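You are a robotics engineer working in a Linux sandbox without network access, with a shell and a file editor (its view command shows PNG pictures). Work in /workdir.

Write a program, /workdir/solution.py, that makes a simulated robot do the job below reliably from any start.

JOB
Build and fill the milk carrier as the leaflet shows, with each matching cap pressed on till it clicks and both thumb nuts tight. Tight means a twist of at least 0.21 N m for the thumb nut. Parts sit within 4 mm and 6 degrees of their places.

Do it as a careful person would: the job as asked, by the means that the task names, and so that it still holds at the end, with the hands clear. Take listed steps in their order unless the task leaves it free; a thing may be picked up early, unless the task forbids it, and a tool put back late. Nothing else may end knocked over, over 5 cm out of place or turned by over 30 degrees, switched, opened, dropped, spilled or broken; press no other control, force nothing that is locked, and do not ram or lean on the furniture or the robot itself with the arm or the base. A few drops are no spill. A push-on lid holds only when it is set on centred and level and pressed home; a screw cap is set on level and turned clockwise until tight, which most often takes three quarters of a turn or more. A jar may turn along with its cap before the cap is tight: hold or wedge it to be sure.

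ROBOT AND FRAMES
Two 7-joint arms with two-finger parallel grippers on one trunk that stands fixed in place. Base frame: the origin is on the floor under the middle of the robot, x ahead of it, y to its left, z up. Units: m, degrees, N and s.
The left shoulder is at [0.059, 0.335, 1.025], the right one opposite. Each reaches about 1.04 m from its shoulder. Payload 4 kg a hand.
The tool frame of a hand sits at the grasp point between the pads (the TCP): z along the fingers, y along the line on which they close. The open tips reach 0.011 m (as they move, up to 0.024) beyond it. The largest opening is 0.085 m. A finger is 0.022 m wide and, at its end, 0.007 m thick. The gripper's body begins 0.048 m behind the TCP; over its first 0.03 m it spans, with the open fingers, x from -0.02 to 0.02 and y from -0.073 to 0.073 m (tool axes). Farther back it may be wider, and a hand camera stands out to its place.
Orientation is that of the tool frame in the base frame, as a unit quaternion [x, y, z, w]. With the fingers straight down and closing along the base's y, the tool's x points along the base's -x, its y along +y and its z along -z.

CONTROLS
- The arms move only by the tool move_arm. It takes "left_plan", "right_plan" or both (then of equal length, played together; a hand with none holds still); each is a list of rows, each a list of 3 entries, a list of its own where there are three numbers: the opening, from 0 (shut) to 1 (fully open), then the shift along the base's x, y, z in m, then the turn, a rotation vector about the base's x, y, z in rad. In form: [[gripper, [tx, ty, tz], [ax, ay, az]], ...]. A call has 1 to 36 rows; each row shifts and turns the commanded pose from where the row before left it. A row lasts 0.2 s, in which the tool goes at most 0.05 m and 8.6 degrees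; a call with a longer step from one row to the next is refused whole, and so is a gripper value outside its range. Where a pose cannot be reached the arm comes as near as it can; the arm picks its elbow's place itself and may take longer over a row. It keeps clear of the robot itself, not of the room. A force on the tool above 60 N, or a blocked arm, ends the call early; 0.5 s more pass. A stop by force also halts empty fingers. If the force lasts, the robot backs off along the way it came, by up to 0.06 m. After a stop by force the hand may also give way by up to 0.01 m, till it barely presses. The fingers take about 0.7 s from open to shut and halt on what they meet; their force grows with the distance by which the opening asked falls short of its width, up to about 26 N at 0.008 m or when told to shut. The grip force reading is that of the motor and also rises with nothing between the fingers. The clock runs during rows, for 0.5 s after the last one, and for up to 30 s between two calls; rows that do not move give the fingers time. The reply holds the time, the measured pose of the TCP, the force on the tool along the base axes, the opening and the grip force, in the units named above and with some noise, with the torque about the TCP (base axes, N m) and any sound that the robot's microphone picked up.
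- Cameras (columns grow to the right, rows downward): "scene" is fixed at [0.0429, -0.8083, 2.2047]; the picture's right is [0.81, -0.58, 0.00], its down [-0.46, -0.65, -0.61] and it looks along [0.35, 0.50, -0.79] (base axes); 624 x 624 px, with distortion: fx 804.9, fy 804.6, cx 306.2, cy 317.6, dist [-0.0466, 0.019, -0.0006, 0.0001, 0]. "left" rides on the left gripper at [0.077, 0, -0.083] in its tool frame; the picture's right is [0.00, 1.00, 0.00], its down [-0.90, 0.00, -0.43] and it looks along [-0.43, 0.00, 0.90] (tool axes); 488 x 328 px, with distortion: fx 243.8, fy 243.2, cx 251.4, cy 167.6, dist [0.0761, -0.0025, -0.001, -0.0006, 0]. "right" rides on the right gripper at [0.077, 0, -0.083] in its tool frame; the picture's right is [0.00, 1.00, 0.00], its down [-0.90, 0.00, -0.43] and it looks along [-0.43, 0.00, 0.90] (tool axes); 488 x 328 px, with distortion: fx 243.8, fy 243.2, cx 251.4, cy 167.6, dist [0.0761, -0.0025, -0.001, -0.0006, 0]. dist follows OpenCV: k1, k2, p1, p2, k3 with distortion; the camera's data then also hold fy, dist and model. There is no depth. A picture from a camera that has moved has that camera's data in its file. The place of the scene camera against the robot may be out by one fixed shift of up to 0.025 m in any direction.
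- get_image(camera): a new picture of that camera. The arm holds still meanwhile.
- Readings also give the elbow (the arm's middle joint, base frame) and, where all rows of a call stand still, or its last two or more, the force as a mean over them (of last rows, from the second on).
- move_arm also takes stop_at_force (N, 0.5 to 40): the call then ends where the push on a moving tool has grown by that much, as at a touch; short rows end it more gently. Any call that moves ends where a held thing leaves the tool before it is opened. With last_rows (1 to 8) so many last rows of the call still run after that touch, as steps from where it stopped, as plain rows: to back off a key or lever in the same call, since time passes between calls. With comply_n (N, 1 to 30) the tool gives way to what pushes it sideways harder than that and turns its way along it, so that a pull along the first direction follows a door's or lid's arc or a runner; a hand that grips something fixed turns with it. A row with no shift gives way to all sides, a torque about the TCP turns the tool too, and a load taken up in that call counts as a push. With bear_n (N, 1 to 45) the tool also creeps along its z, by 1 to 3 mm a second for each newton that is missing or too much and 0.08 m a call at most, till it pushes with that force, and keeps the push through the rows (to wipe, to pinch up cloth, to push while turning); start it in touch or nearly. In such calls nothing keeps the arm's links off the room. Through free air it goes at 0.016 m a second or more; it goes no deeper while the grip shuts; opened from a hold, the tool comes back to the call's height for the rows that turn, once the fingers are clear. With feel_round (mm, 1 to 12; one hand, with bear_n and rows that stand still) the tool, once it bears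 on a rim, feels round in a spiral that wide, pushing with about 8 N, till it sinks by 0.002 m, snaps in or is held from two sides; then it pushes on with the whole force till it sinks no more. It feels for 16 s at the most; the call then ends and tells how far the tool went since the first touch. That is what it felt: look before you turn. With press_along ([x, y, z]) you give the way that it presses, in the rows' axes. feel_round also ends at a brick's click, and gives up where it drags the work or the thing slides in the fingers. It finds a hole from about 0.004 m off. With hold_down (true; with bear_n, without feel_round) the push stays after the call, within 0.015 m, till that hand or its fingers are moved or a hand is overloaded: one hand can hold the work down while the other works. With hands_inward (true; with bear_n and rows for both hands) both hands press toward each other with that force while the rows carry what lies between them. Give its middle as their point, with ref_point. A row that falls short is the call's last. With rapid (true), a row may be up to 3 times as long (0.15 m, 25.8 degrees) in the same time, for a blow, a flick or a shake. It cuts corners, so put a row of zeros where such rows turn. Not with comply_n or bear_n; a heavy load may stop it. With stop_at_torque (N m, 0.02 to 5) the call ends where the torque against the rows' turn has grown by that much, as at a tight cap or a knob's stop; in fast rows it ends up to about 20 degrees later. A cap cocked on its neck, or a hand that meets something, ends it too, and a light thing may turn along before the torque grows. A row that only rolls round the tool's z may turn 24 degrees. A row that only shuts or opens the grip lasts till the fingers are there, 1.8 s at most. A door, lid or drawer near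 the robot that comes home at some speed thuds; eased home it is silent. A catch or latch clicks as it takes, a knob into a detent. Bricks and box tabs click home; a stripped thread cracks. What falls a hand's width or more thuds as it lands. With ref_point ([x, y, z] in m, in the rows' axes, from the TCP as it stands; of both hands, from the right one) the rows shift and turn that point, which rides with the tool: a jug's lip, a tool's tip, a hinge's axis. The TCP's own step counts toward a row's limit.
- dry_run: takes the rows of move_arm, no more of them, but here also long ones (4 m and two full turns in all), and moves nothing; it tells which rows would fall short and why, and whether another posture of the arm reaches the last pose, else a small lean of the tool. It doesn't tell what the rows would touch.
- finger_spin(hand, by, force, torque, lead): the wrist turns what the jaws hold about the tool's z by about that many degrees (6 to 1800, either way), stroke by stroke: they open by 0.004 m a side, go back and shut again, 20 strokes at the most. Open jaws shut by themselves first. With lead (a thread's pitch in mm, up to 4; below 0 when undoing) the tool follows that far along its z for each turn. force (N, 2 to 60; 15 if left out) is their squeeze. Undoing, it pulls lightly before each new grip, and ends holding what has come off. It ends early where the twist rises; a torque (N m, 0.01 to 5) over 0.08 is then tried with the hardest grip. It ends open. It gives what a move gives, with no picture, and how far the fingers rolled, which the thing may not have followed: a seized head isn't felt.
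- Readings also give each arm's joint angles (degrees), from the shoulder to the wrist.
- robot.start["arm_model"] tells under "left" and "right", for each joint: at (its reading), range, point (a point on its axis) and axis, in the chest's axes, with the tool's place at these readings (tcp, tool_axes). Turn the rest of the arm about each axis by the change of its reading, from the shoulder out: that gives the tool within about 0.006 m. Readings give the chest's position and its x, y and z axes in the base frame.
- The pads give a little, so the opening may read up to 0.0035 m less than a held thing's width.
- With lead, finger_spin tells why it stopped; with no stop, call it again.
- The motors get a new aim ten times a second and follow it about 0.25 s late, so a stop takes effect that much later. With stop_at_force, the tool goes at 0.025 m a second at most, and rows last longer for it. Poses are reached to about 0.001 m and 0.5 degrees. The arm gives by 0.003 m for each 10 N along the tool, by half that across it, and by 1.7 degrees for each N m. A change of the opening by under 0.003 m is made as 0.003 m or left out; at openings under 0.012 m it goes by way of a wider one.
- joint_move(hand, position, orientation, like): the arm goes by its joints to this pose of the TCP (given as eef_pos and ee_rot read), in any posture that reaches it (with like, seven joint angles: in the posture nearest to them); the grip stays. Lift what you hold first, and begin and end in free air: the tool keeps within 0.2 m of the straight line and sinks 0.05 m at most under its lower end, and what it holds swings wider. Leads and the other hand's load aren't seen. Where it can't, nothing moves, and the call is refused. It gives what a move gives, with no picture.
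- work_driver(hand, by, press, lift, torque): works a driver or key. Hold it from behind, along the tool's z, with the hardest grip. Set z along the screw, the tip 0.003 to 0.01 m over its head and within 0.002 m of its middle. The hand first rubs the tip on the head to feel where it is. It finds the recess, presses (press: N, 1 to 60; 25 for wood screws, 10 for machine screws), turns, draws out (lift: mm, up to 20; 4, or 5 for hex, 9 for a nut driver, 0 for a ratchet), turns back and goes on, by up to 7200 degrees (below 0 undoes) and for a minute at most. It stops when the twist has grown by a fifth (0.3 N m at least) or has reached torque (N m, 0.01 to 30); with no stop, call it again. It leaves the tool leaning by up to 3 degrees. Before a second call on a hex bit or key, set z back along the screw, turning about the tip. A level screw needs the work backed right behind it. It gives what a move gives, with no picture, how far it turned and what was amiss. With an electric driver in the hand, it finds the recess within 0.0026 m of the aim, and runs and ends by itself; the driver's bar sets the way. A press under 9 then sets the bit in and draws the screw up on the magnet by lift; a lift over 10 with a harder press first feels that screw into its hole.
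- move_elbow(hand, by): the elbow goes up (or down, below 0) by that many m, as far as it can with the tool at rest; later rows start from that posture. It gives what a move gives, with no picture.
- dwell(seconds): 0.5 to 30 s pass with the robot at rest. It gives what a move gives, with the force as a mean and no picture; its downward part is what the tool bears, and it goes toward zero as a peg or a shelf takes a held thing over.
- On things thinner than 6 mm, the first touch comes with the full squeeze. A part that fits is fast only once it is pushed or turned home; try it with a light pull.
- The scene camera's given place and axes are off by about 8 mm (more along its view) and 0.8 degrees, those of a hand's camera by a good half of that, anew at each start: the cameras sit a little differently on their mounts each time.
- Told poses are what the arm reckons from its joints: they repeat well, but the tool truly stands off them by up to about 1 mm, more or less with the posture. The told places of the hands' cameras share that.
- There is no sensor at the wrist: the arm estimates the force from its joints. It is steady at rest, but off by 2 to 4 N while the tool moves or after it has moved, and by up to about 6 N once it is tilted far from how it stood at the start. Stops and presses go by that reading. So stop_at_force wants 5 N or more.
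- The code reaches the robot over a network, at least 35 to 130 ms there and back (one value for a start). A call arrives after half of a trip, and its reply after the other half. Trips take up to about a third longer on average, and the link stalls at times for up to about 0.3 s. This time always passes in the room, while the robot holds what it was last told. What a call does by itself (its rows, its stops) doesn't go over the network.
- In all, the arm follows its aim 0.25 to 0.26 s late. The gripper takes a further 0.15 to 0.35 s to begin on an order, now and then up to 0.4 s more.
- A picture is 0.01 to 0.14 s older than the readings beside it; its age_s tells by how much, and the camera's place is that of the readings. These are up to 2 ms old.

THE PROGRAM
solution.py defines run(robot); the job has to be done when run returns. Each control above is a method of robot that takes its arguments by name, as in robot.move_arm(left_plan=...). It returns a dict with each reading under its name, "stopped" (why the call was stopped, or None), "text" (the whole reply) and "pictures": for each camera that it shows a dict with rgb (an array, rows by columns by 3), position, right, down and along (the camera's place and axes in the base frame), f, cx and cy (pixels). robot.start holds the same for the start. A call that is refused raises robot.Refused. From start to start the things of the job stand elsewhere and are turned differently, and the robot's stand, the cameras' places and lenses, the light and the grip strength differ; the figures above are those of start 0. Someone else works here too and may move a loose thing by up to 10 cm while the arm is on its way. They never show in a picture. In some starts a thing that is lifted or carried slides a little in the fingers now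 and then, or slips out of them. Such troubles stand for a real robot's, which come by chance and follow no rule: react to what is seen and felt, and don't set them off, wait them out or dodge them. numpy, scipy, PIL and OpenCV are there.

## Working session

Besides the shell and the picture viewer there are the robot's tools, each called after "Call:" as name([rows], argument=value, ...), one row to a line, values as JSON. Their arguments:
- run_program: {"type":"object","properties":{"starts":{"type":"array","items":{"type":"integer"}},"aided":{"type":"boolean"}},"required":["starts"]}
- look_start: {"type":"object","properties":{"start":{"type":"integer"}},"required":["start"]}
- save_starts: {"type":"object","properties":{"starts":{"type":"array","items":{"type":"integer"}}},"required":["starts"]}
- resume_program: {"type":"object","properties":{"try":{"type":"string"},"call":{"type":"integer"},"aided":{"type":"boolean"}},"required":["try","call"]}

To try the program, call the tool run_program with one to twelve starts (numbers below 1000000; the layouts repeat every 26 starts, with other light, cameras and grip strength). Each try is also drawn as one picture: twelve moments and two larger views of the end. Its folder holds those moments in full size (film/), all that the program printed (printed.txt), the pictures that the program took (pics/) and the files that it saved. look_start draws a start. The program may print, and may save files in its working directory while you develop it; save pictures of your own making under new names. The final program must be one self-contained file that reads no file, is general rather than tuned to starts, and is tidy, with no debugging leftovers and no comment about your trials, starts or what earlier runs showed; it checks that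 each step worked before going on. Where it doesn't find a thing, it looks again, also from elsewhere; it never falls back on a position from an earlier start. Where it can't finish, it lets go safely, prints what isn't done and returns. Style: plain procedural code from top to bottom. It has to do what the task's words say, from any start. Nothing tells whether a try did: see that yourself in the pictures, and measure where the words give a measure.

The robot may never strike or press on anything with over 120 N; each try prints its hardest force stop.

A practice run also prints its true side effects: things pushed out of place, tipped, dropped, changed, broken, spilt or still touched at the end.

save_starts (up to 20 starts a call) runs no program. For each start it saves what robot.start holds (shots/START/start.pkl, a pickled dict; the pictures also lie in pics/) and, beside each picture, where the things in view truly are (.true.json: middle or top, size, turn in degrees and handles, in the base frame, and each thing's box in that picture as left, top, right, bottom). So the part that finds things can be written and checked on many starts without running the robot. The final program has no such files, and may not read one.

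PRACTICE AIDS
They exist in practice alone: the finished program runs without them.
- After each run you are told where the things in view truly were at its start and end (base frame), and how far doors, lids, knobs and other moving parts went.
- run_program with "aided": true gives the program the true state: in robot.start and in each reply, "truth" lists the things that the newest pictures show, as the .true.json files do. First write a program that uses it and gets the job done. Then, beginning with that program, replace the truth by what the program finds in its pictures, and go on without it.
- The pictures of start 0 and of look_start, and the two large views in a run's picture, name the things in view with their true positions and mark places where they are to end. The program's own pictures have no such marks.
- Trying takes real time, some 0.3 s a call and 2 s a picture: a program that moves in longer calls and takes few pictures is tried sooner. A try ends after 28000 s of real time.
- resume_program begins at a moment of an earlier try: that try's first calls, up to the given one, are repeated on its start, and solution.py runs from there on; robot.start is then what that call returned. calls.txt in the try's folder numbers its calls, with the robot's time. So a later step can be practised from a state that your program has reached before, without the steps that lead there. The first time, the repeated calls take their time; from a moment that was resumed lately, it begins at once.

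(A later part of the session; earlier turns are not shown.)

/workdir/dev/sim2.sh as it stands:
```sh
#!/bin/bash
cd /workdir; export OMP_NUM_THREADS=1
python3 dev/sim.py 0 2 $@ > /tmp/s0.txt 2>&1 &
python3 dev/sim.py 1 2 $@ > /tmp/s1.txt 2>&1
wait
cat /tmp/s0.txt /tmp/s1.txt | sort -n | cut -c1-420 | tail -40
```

View /tmp/end_hand2.png

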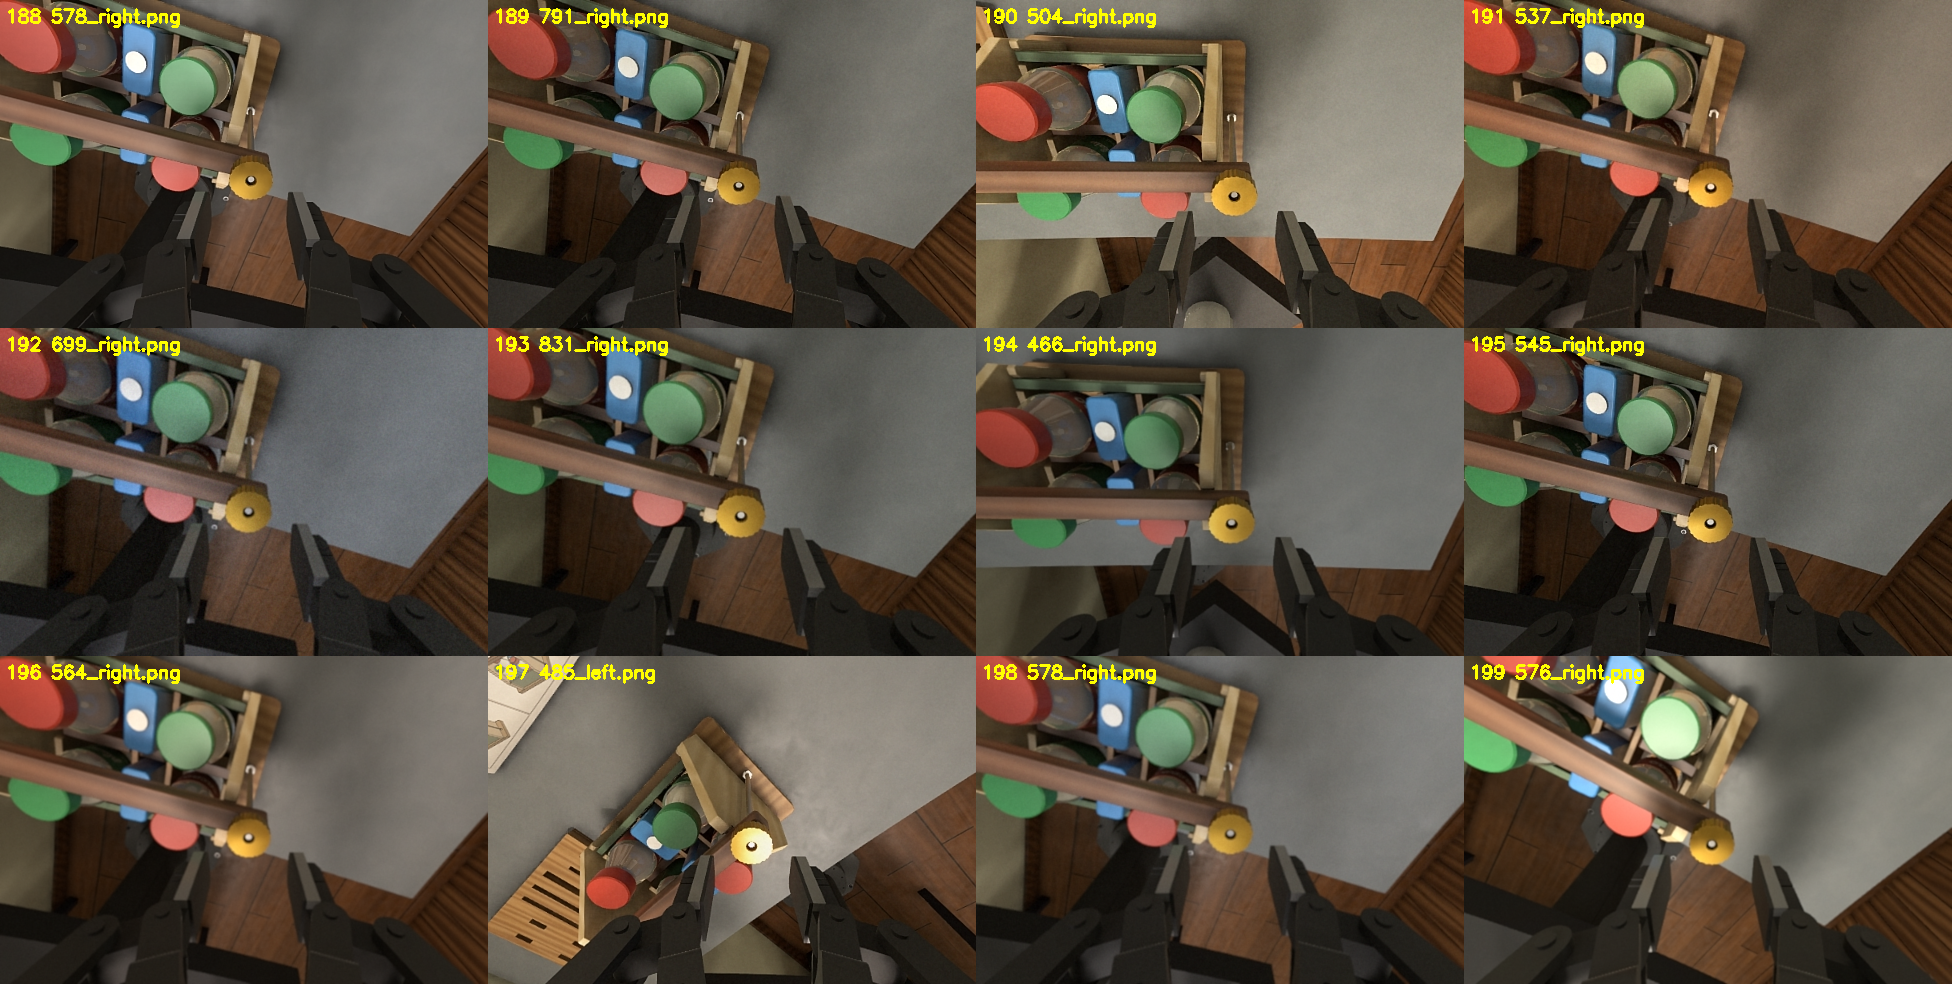

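```bash
cd /workdir; python3 - <<'EOF'
import glob,cv2,numpy as np,os
ev={'189':[123,148,329,366,377,419,663],'192':[236,518,602],'193':[405,464,483,680],'198':[306,522]}
rows=[]
for s,ns in ev.items():
    p=sorted(f for f in glob.glob(f'runs/043_start{s}/pics/*.png') if 'scene' not in f);num=[int(os.path.basename(f)[:3]) for f in p]
    for n in ns:
        i=num.index(n);t=[]
        for k in (i-1,i,i+2):
            c=cv2.imread(p[k]);c=cv2.resize(c,(330,222),interpolation=cv2.INTER_AREA);cv2.putText(c,s+' '+os.path.basename(p[k])[:-4],(4,16),0,.5,(0,255,255),2);t.append(c)
        rows.append(np.hstack(t))
cv2.imwrite('/tmp/ev.png',np.hstack([np.vstack(rows[:8]),np.vstack(rows[8:])]))
EOF
```

```text
(no output)
```

View /tmp/ev.png

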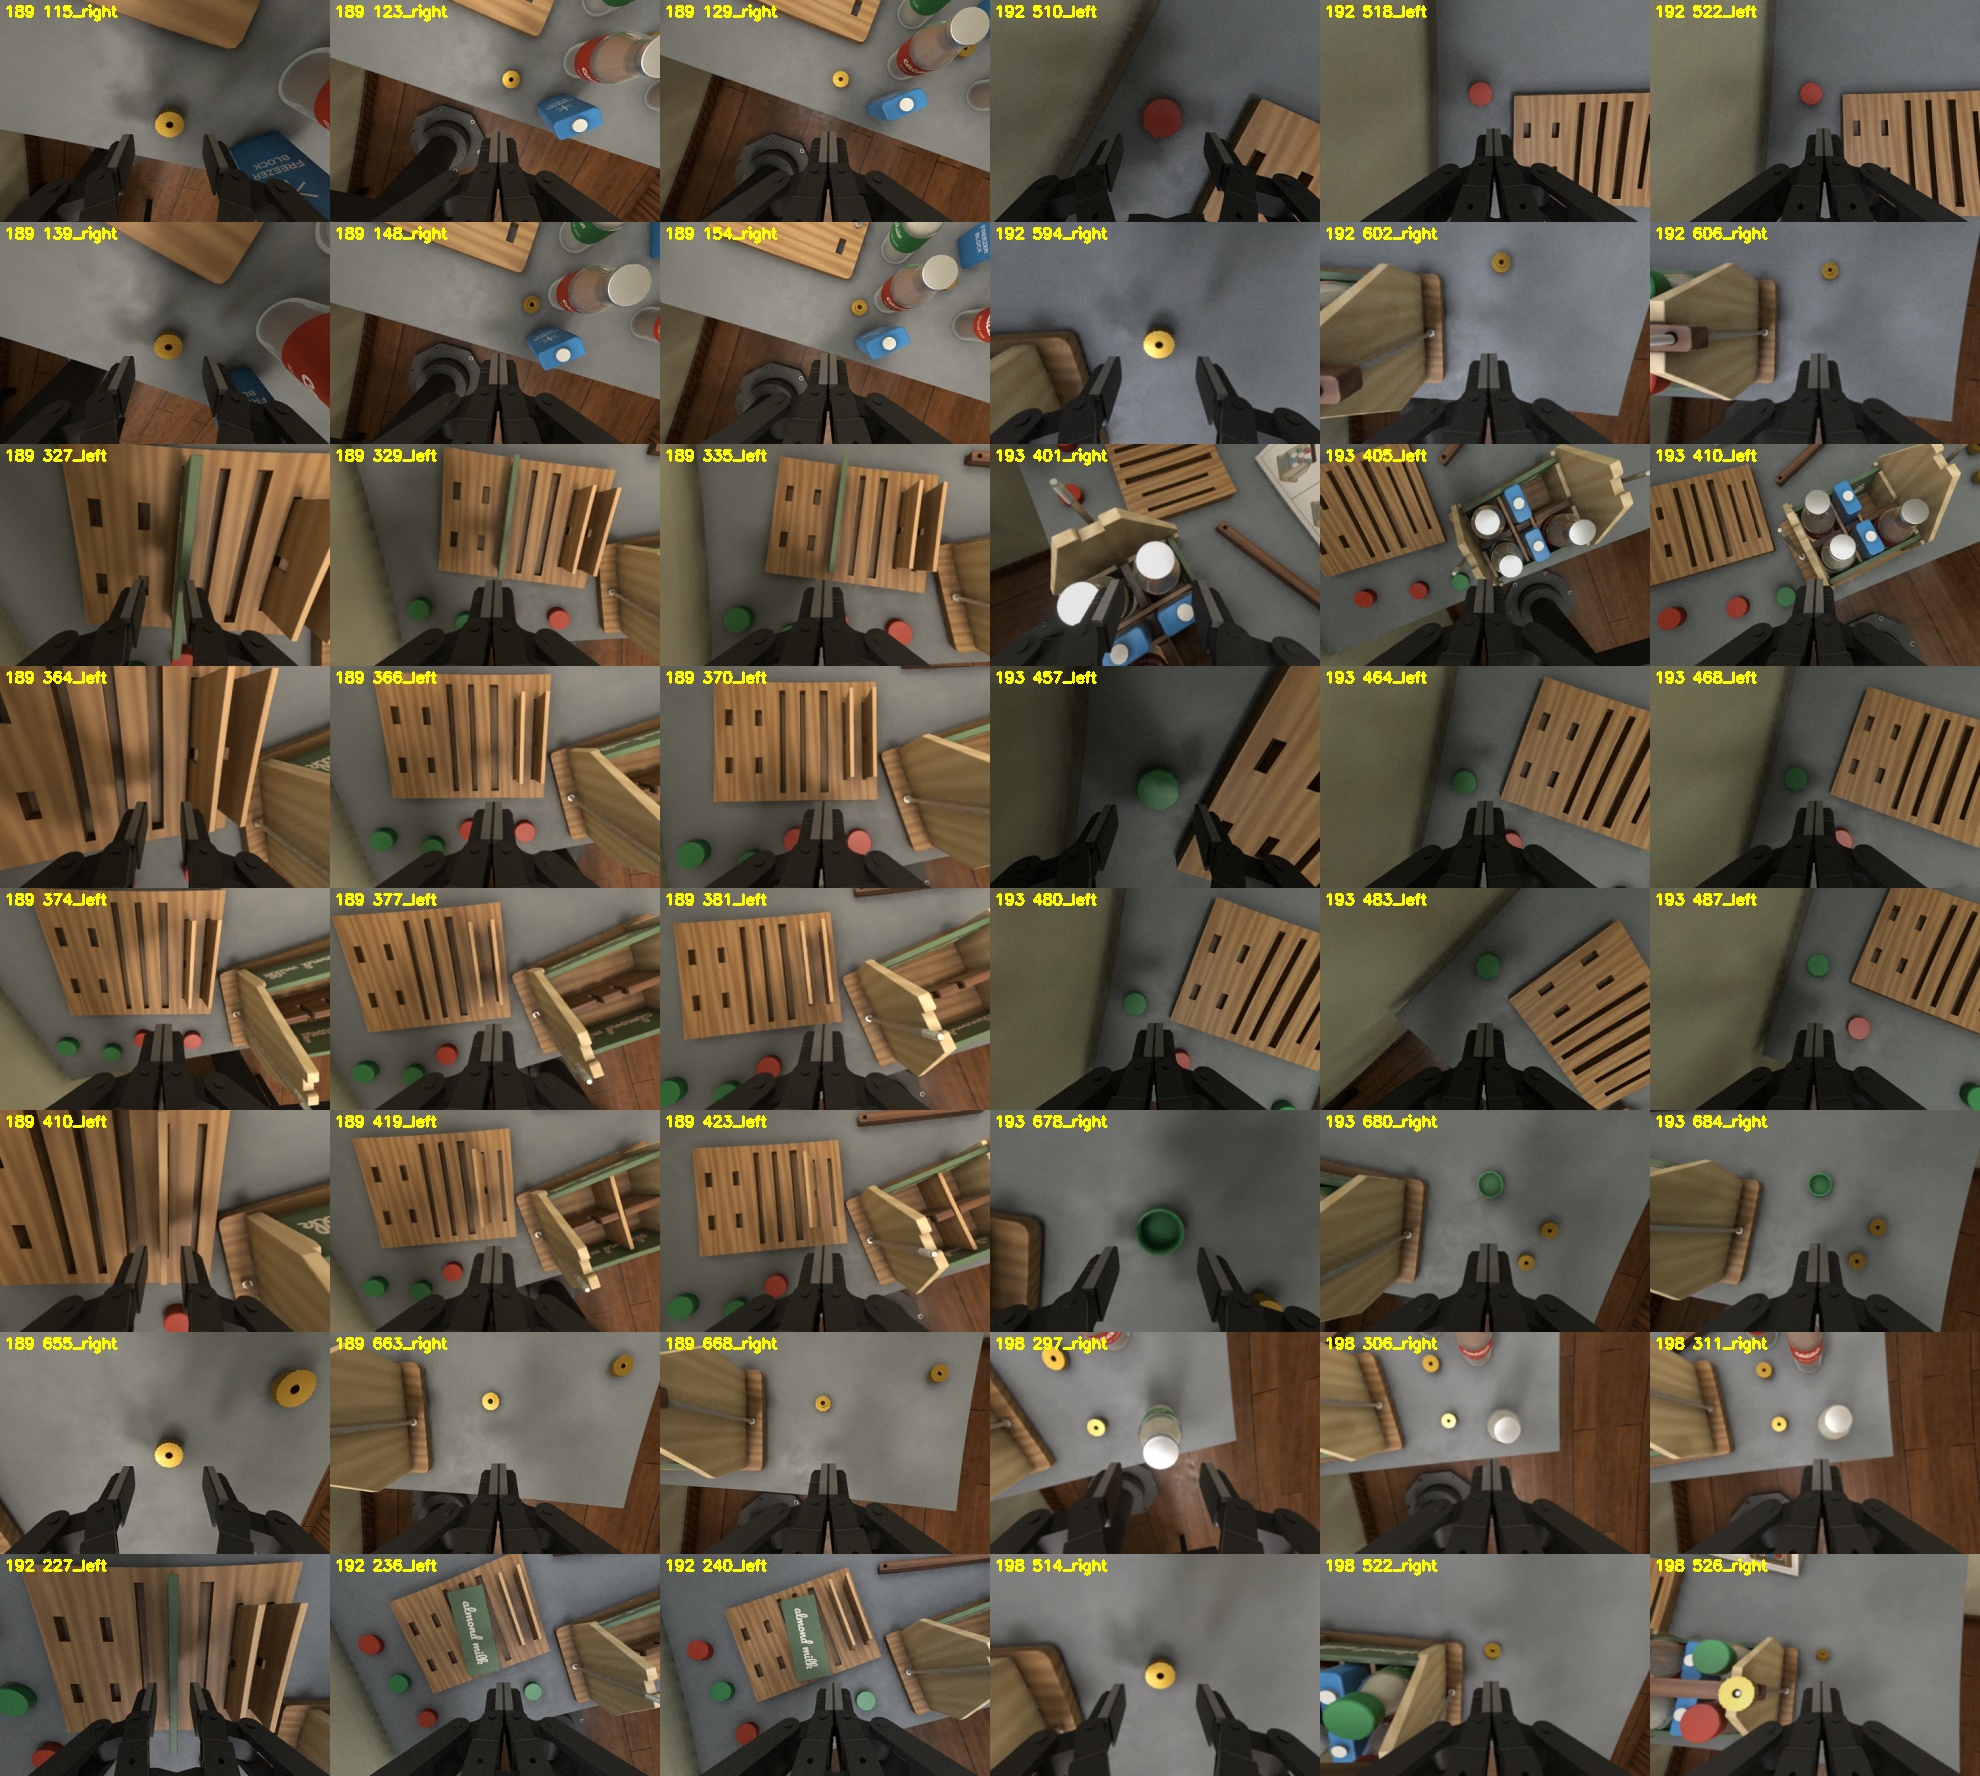

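```bash
cd /workdir; (bash dev/sim2.sh > /tmp/sim_all.txt 2>&1 &) ; cat > dev/seq.py <<'EOF'
import glob,cv2,numpy as np,os,sys
run,a,b,cols=sys.argv[1],int(sys.argv[2]),int(sys.argv[3]),int(sys.argv[4])
p=[f for f in sorted(glob.glob(f'/workdir/runs/{run}/pics/*.png')) if 'scene' not in f and a<=int(os.path.basename(f)[:3])<=b]
w=1980//cols;h=w*328//488;t=[]
for f in p:
    c=cv2.resize(cv2.imread(f),(w,h),interpolation=cv2.INTER_AREA);cv2.putText(c,os.path.basename(f)[:-4],(4,16),0,.5,(0,255,255),2);t.append(c)
t+=[np.zeros_like(t[0])]*(-len(t)%cols)
cv2.imwrite(sys.argv[5],np.vstack([np.hstack(t[k:k+cols]) for k in range(0,len(t),cols)]));print(len(p))
EOF
python3 dev/seq.py 043_start189 225 445 7 /tmp/a.png; python3 dev/seq.py 043_start193 450 720 8 /tmp/b.png
```

```text
60
59
```

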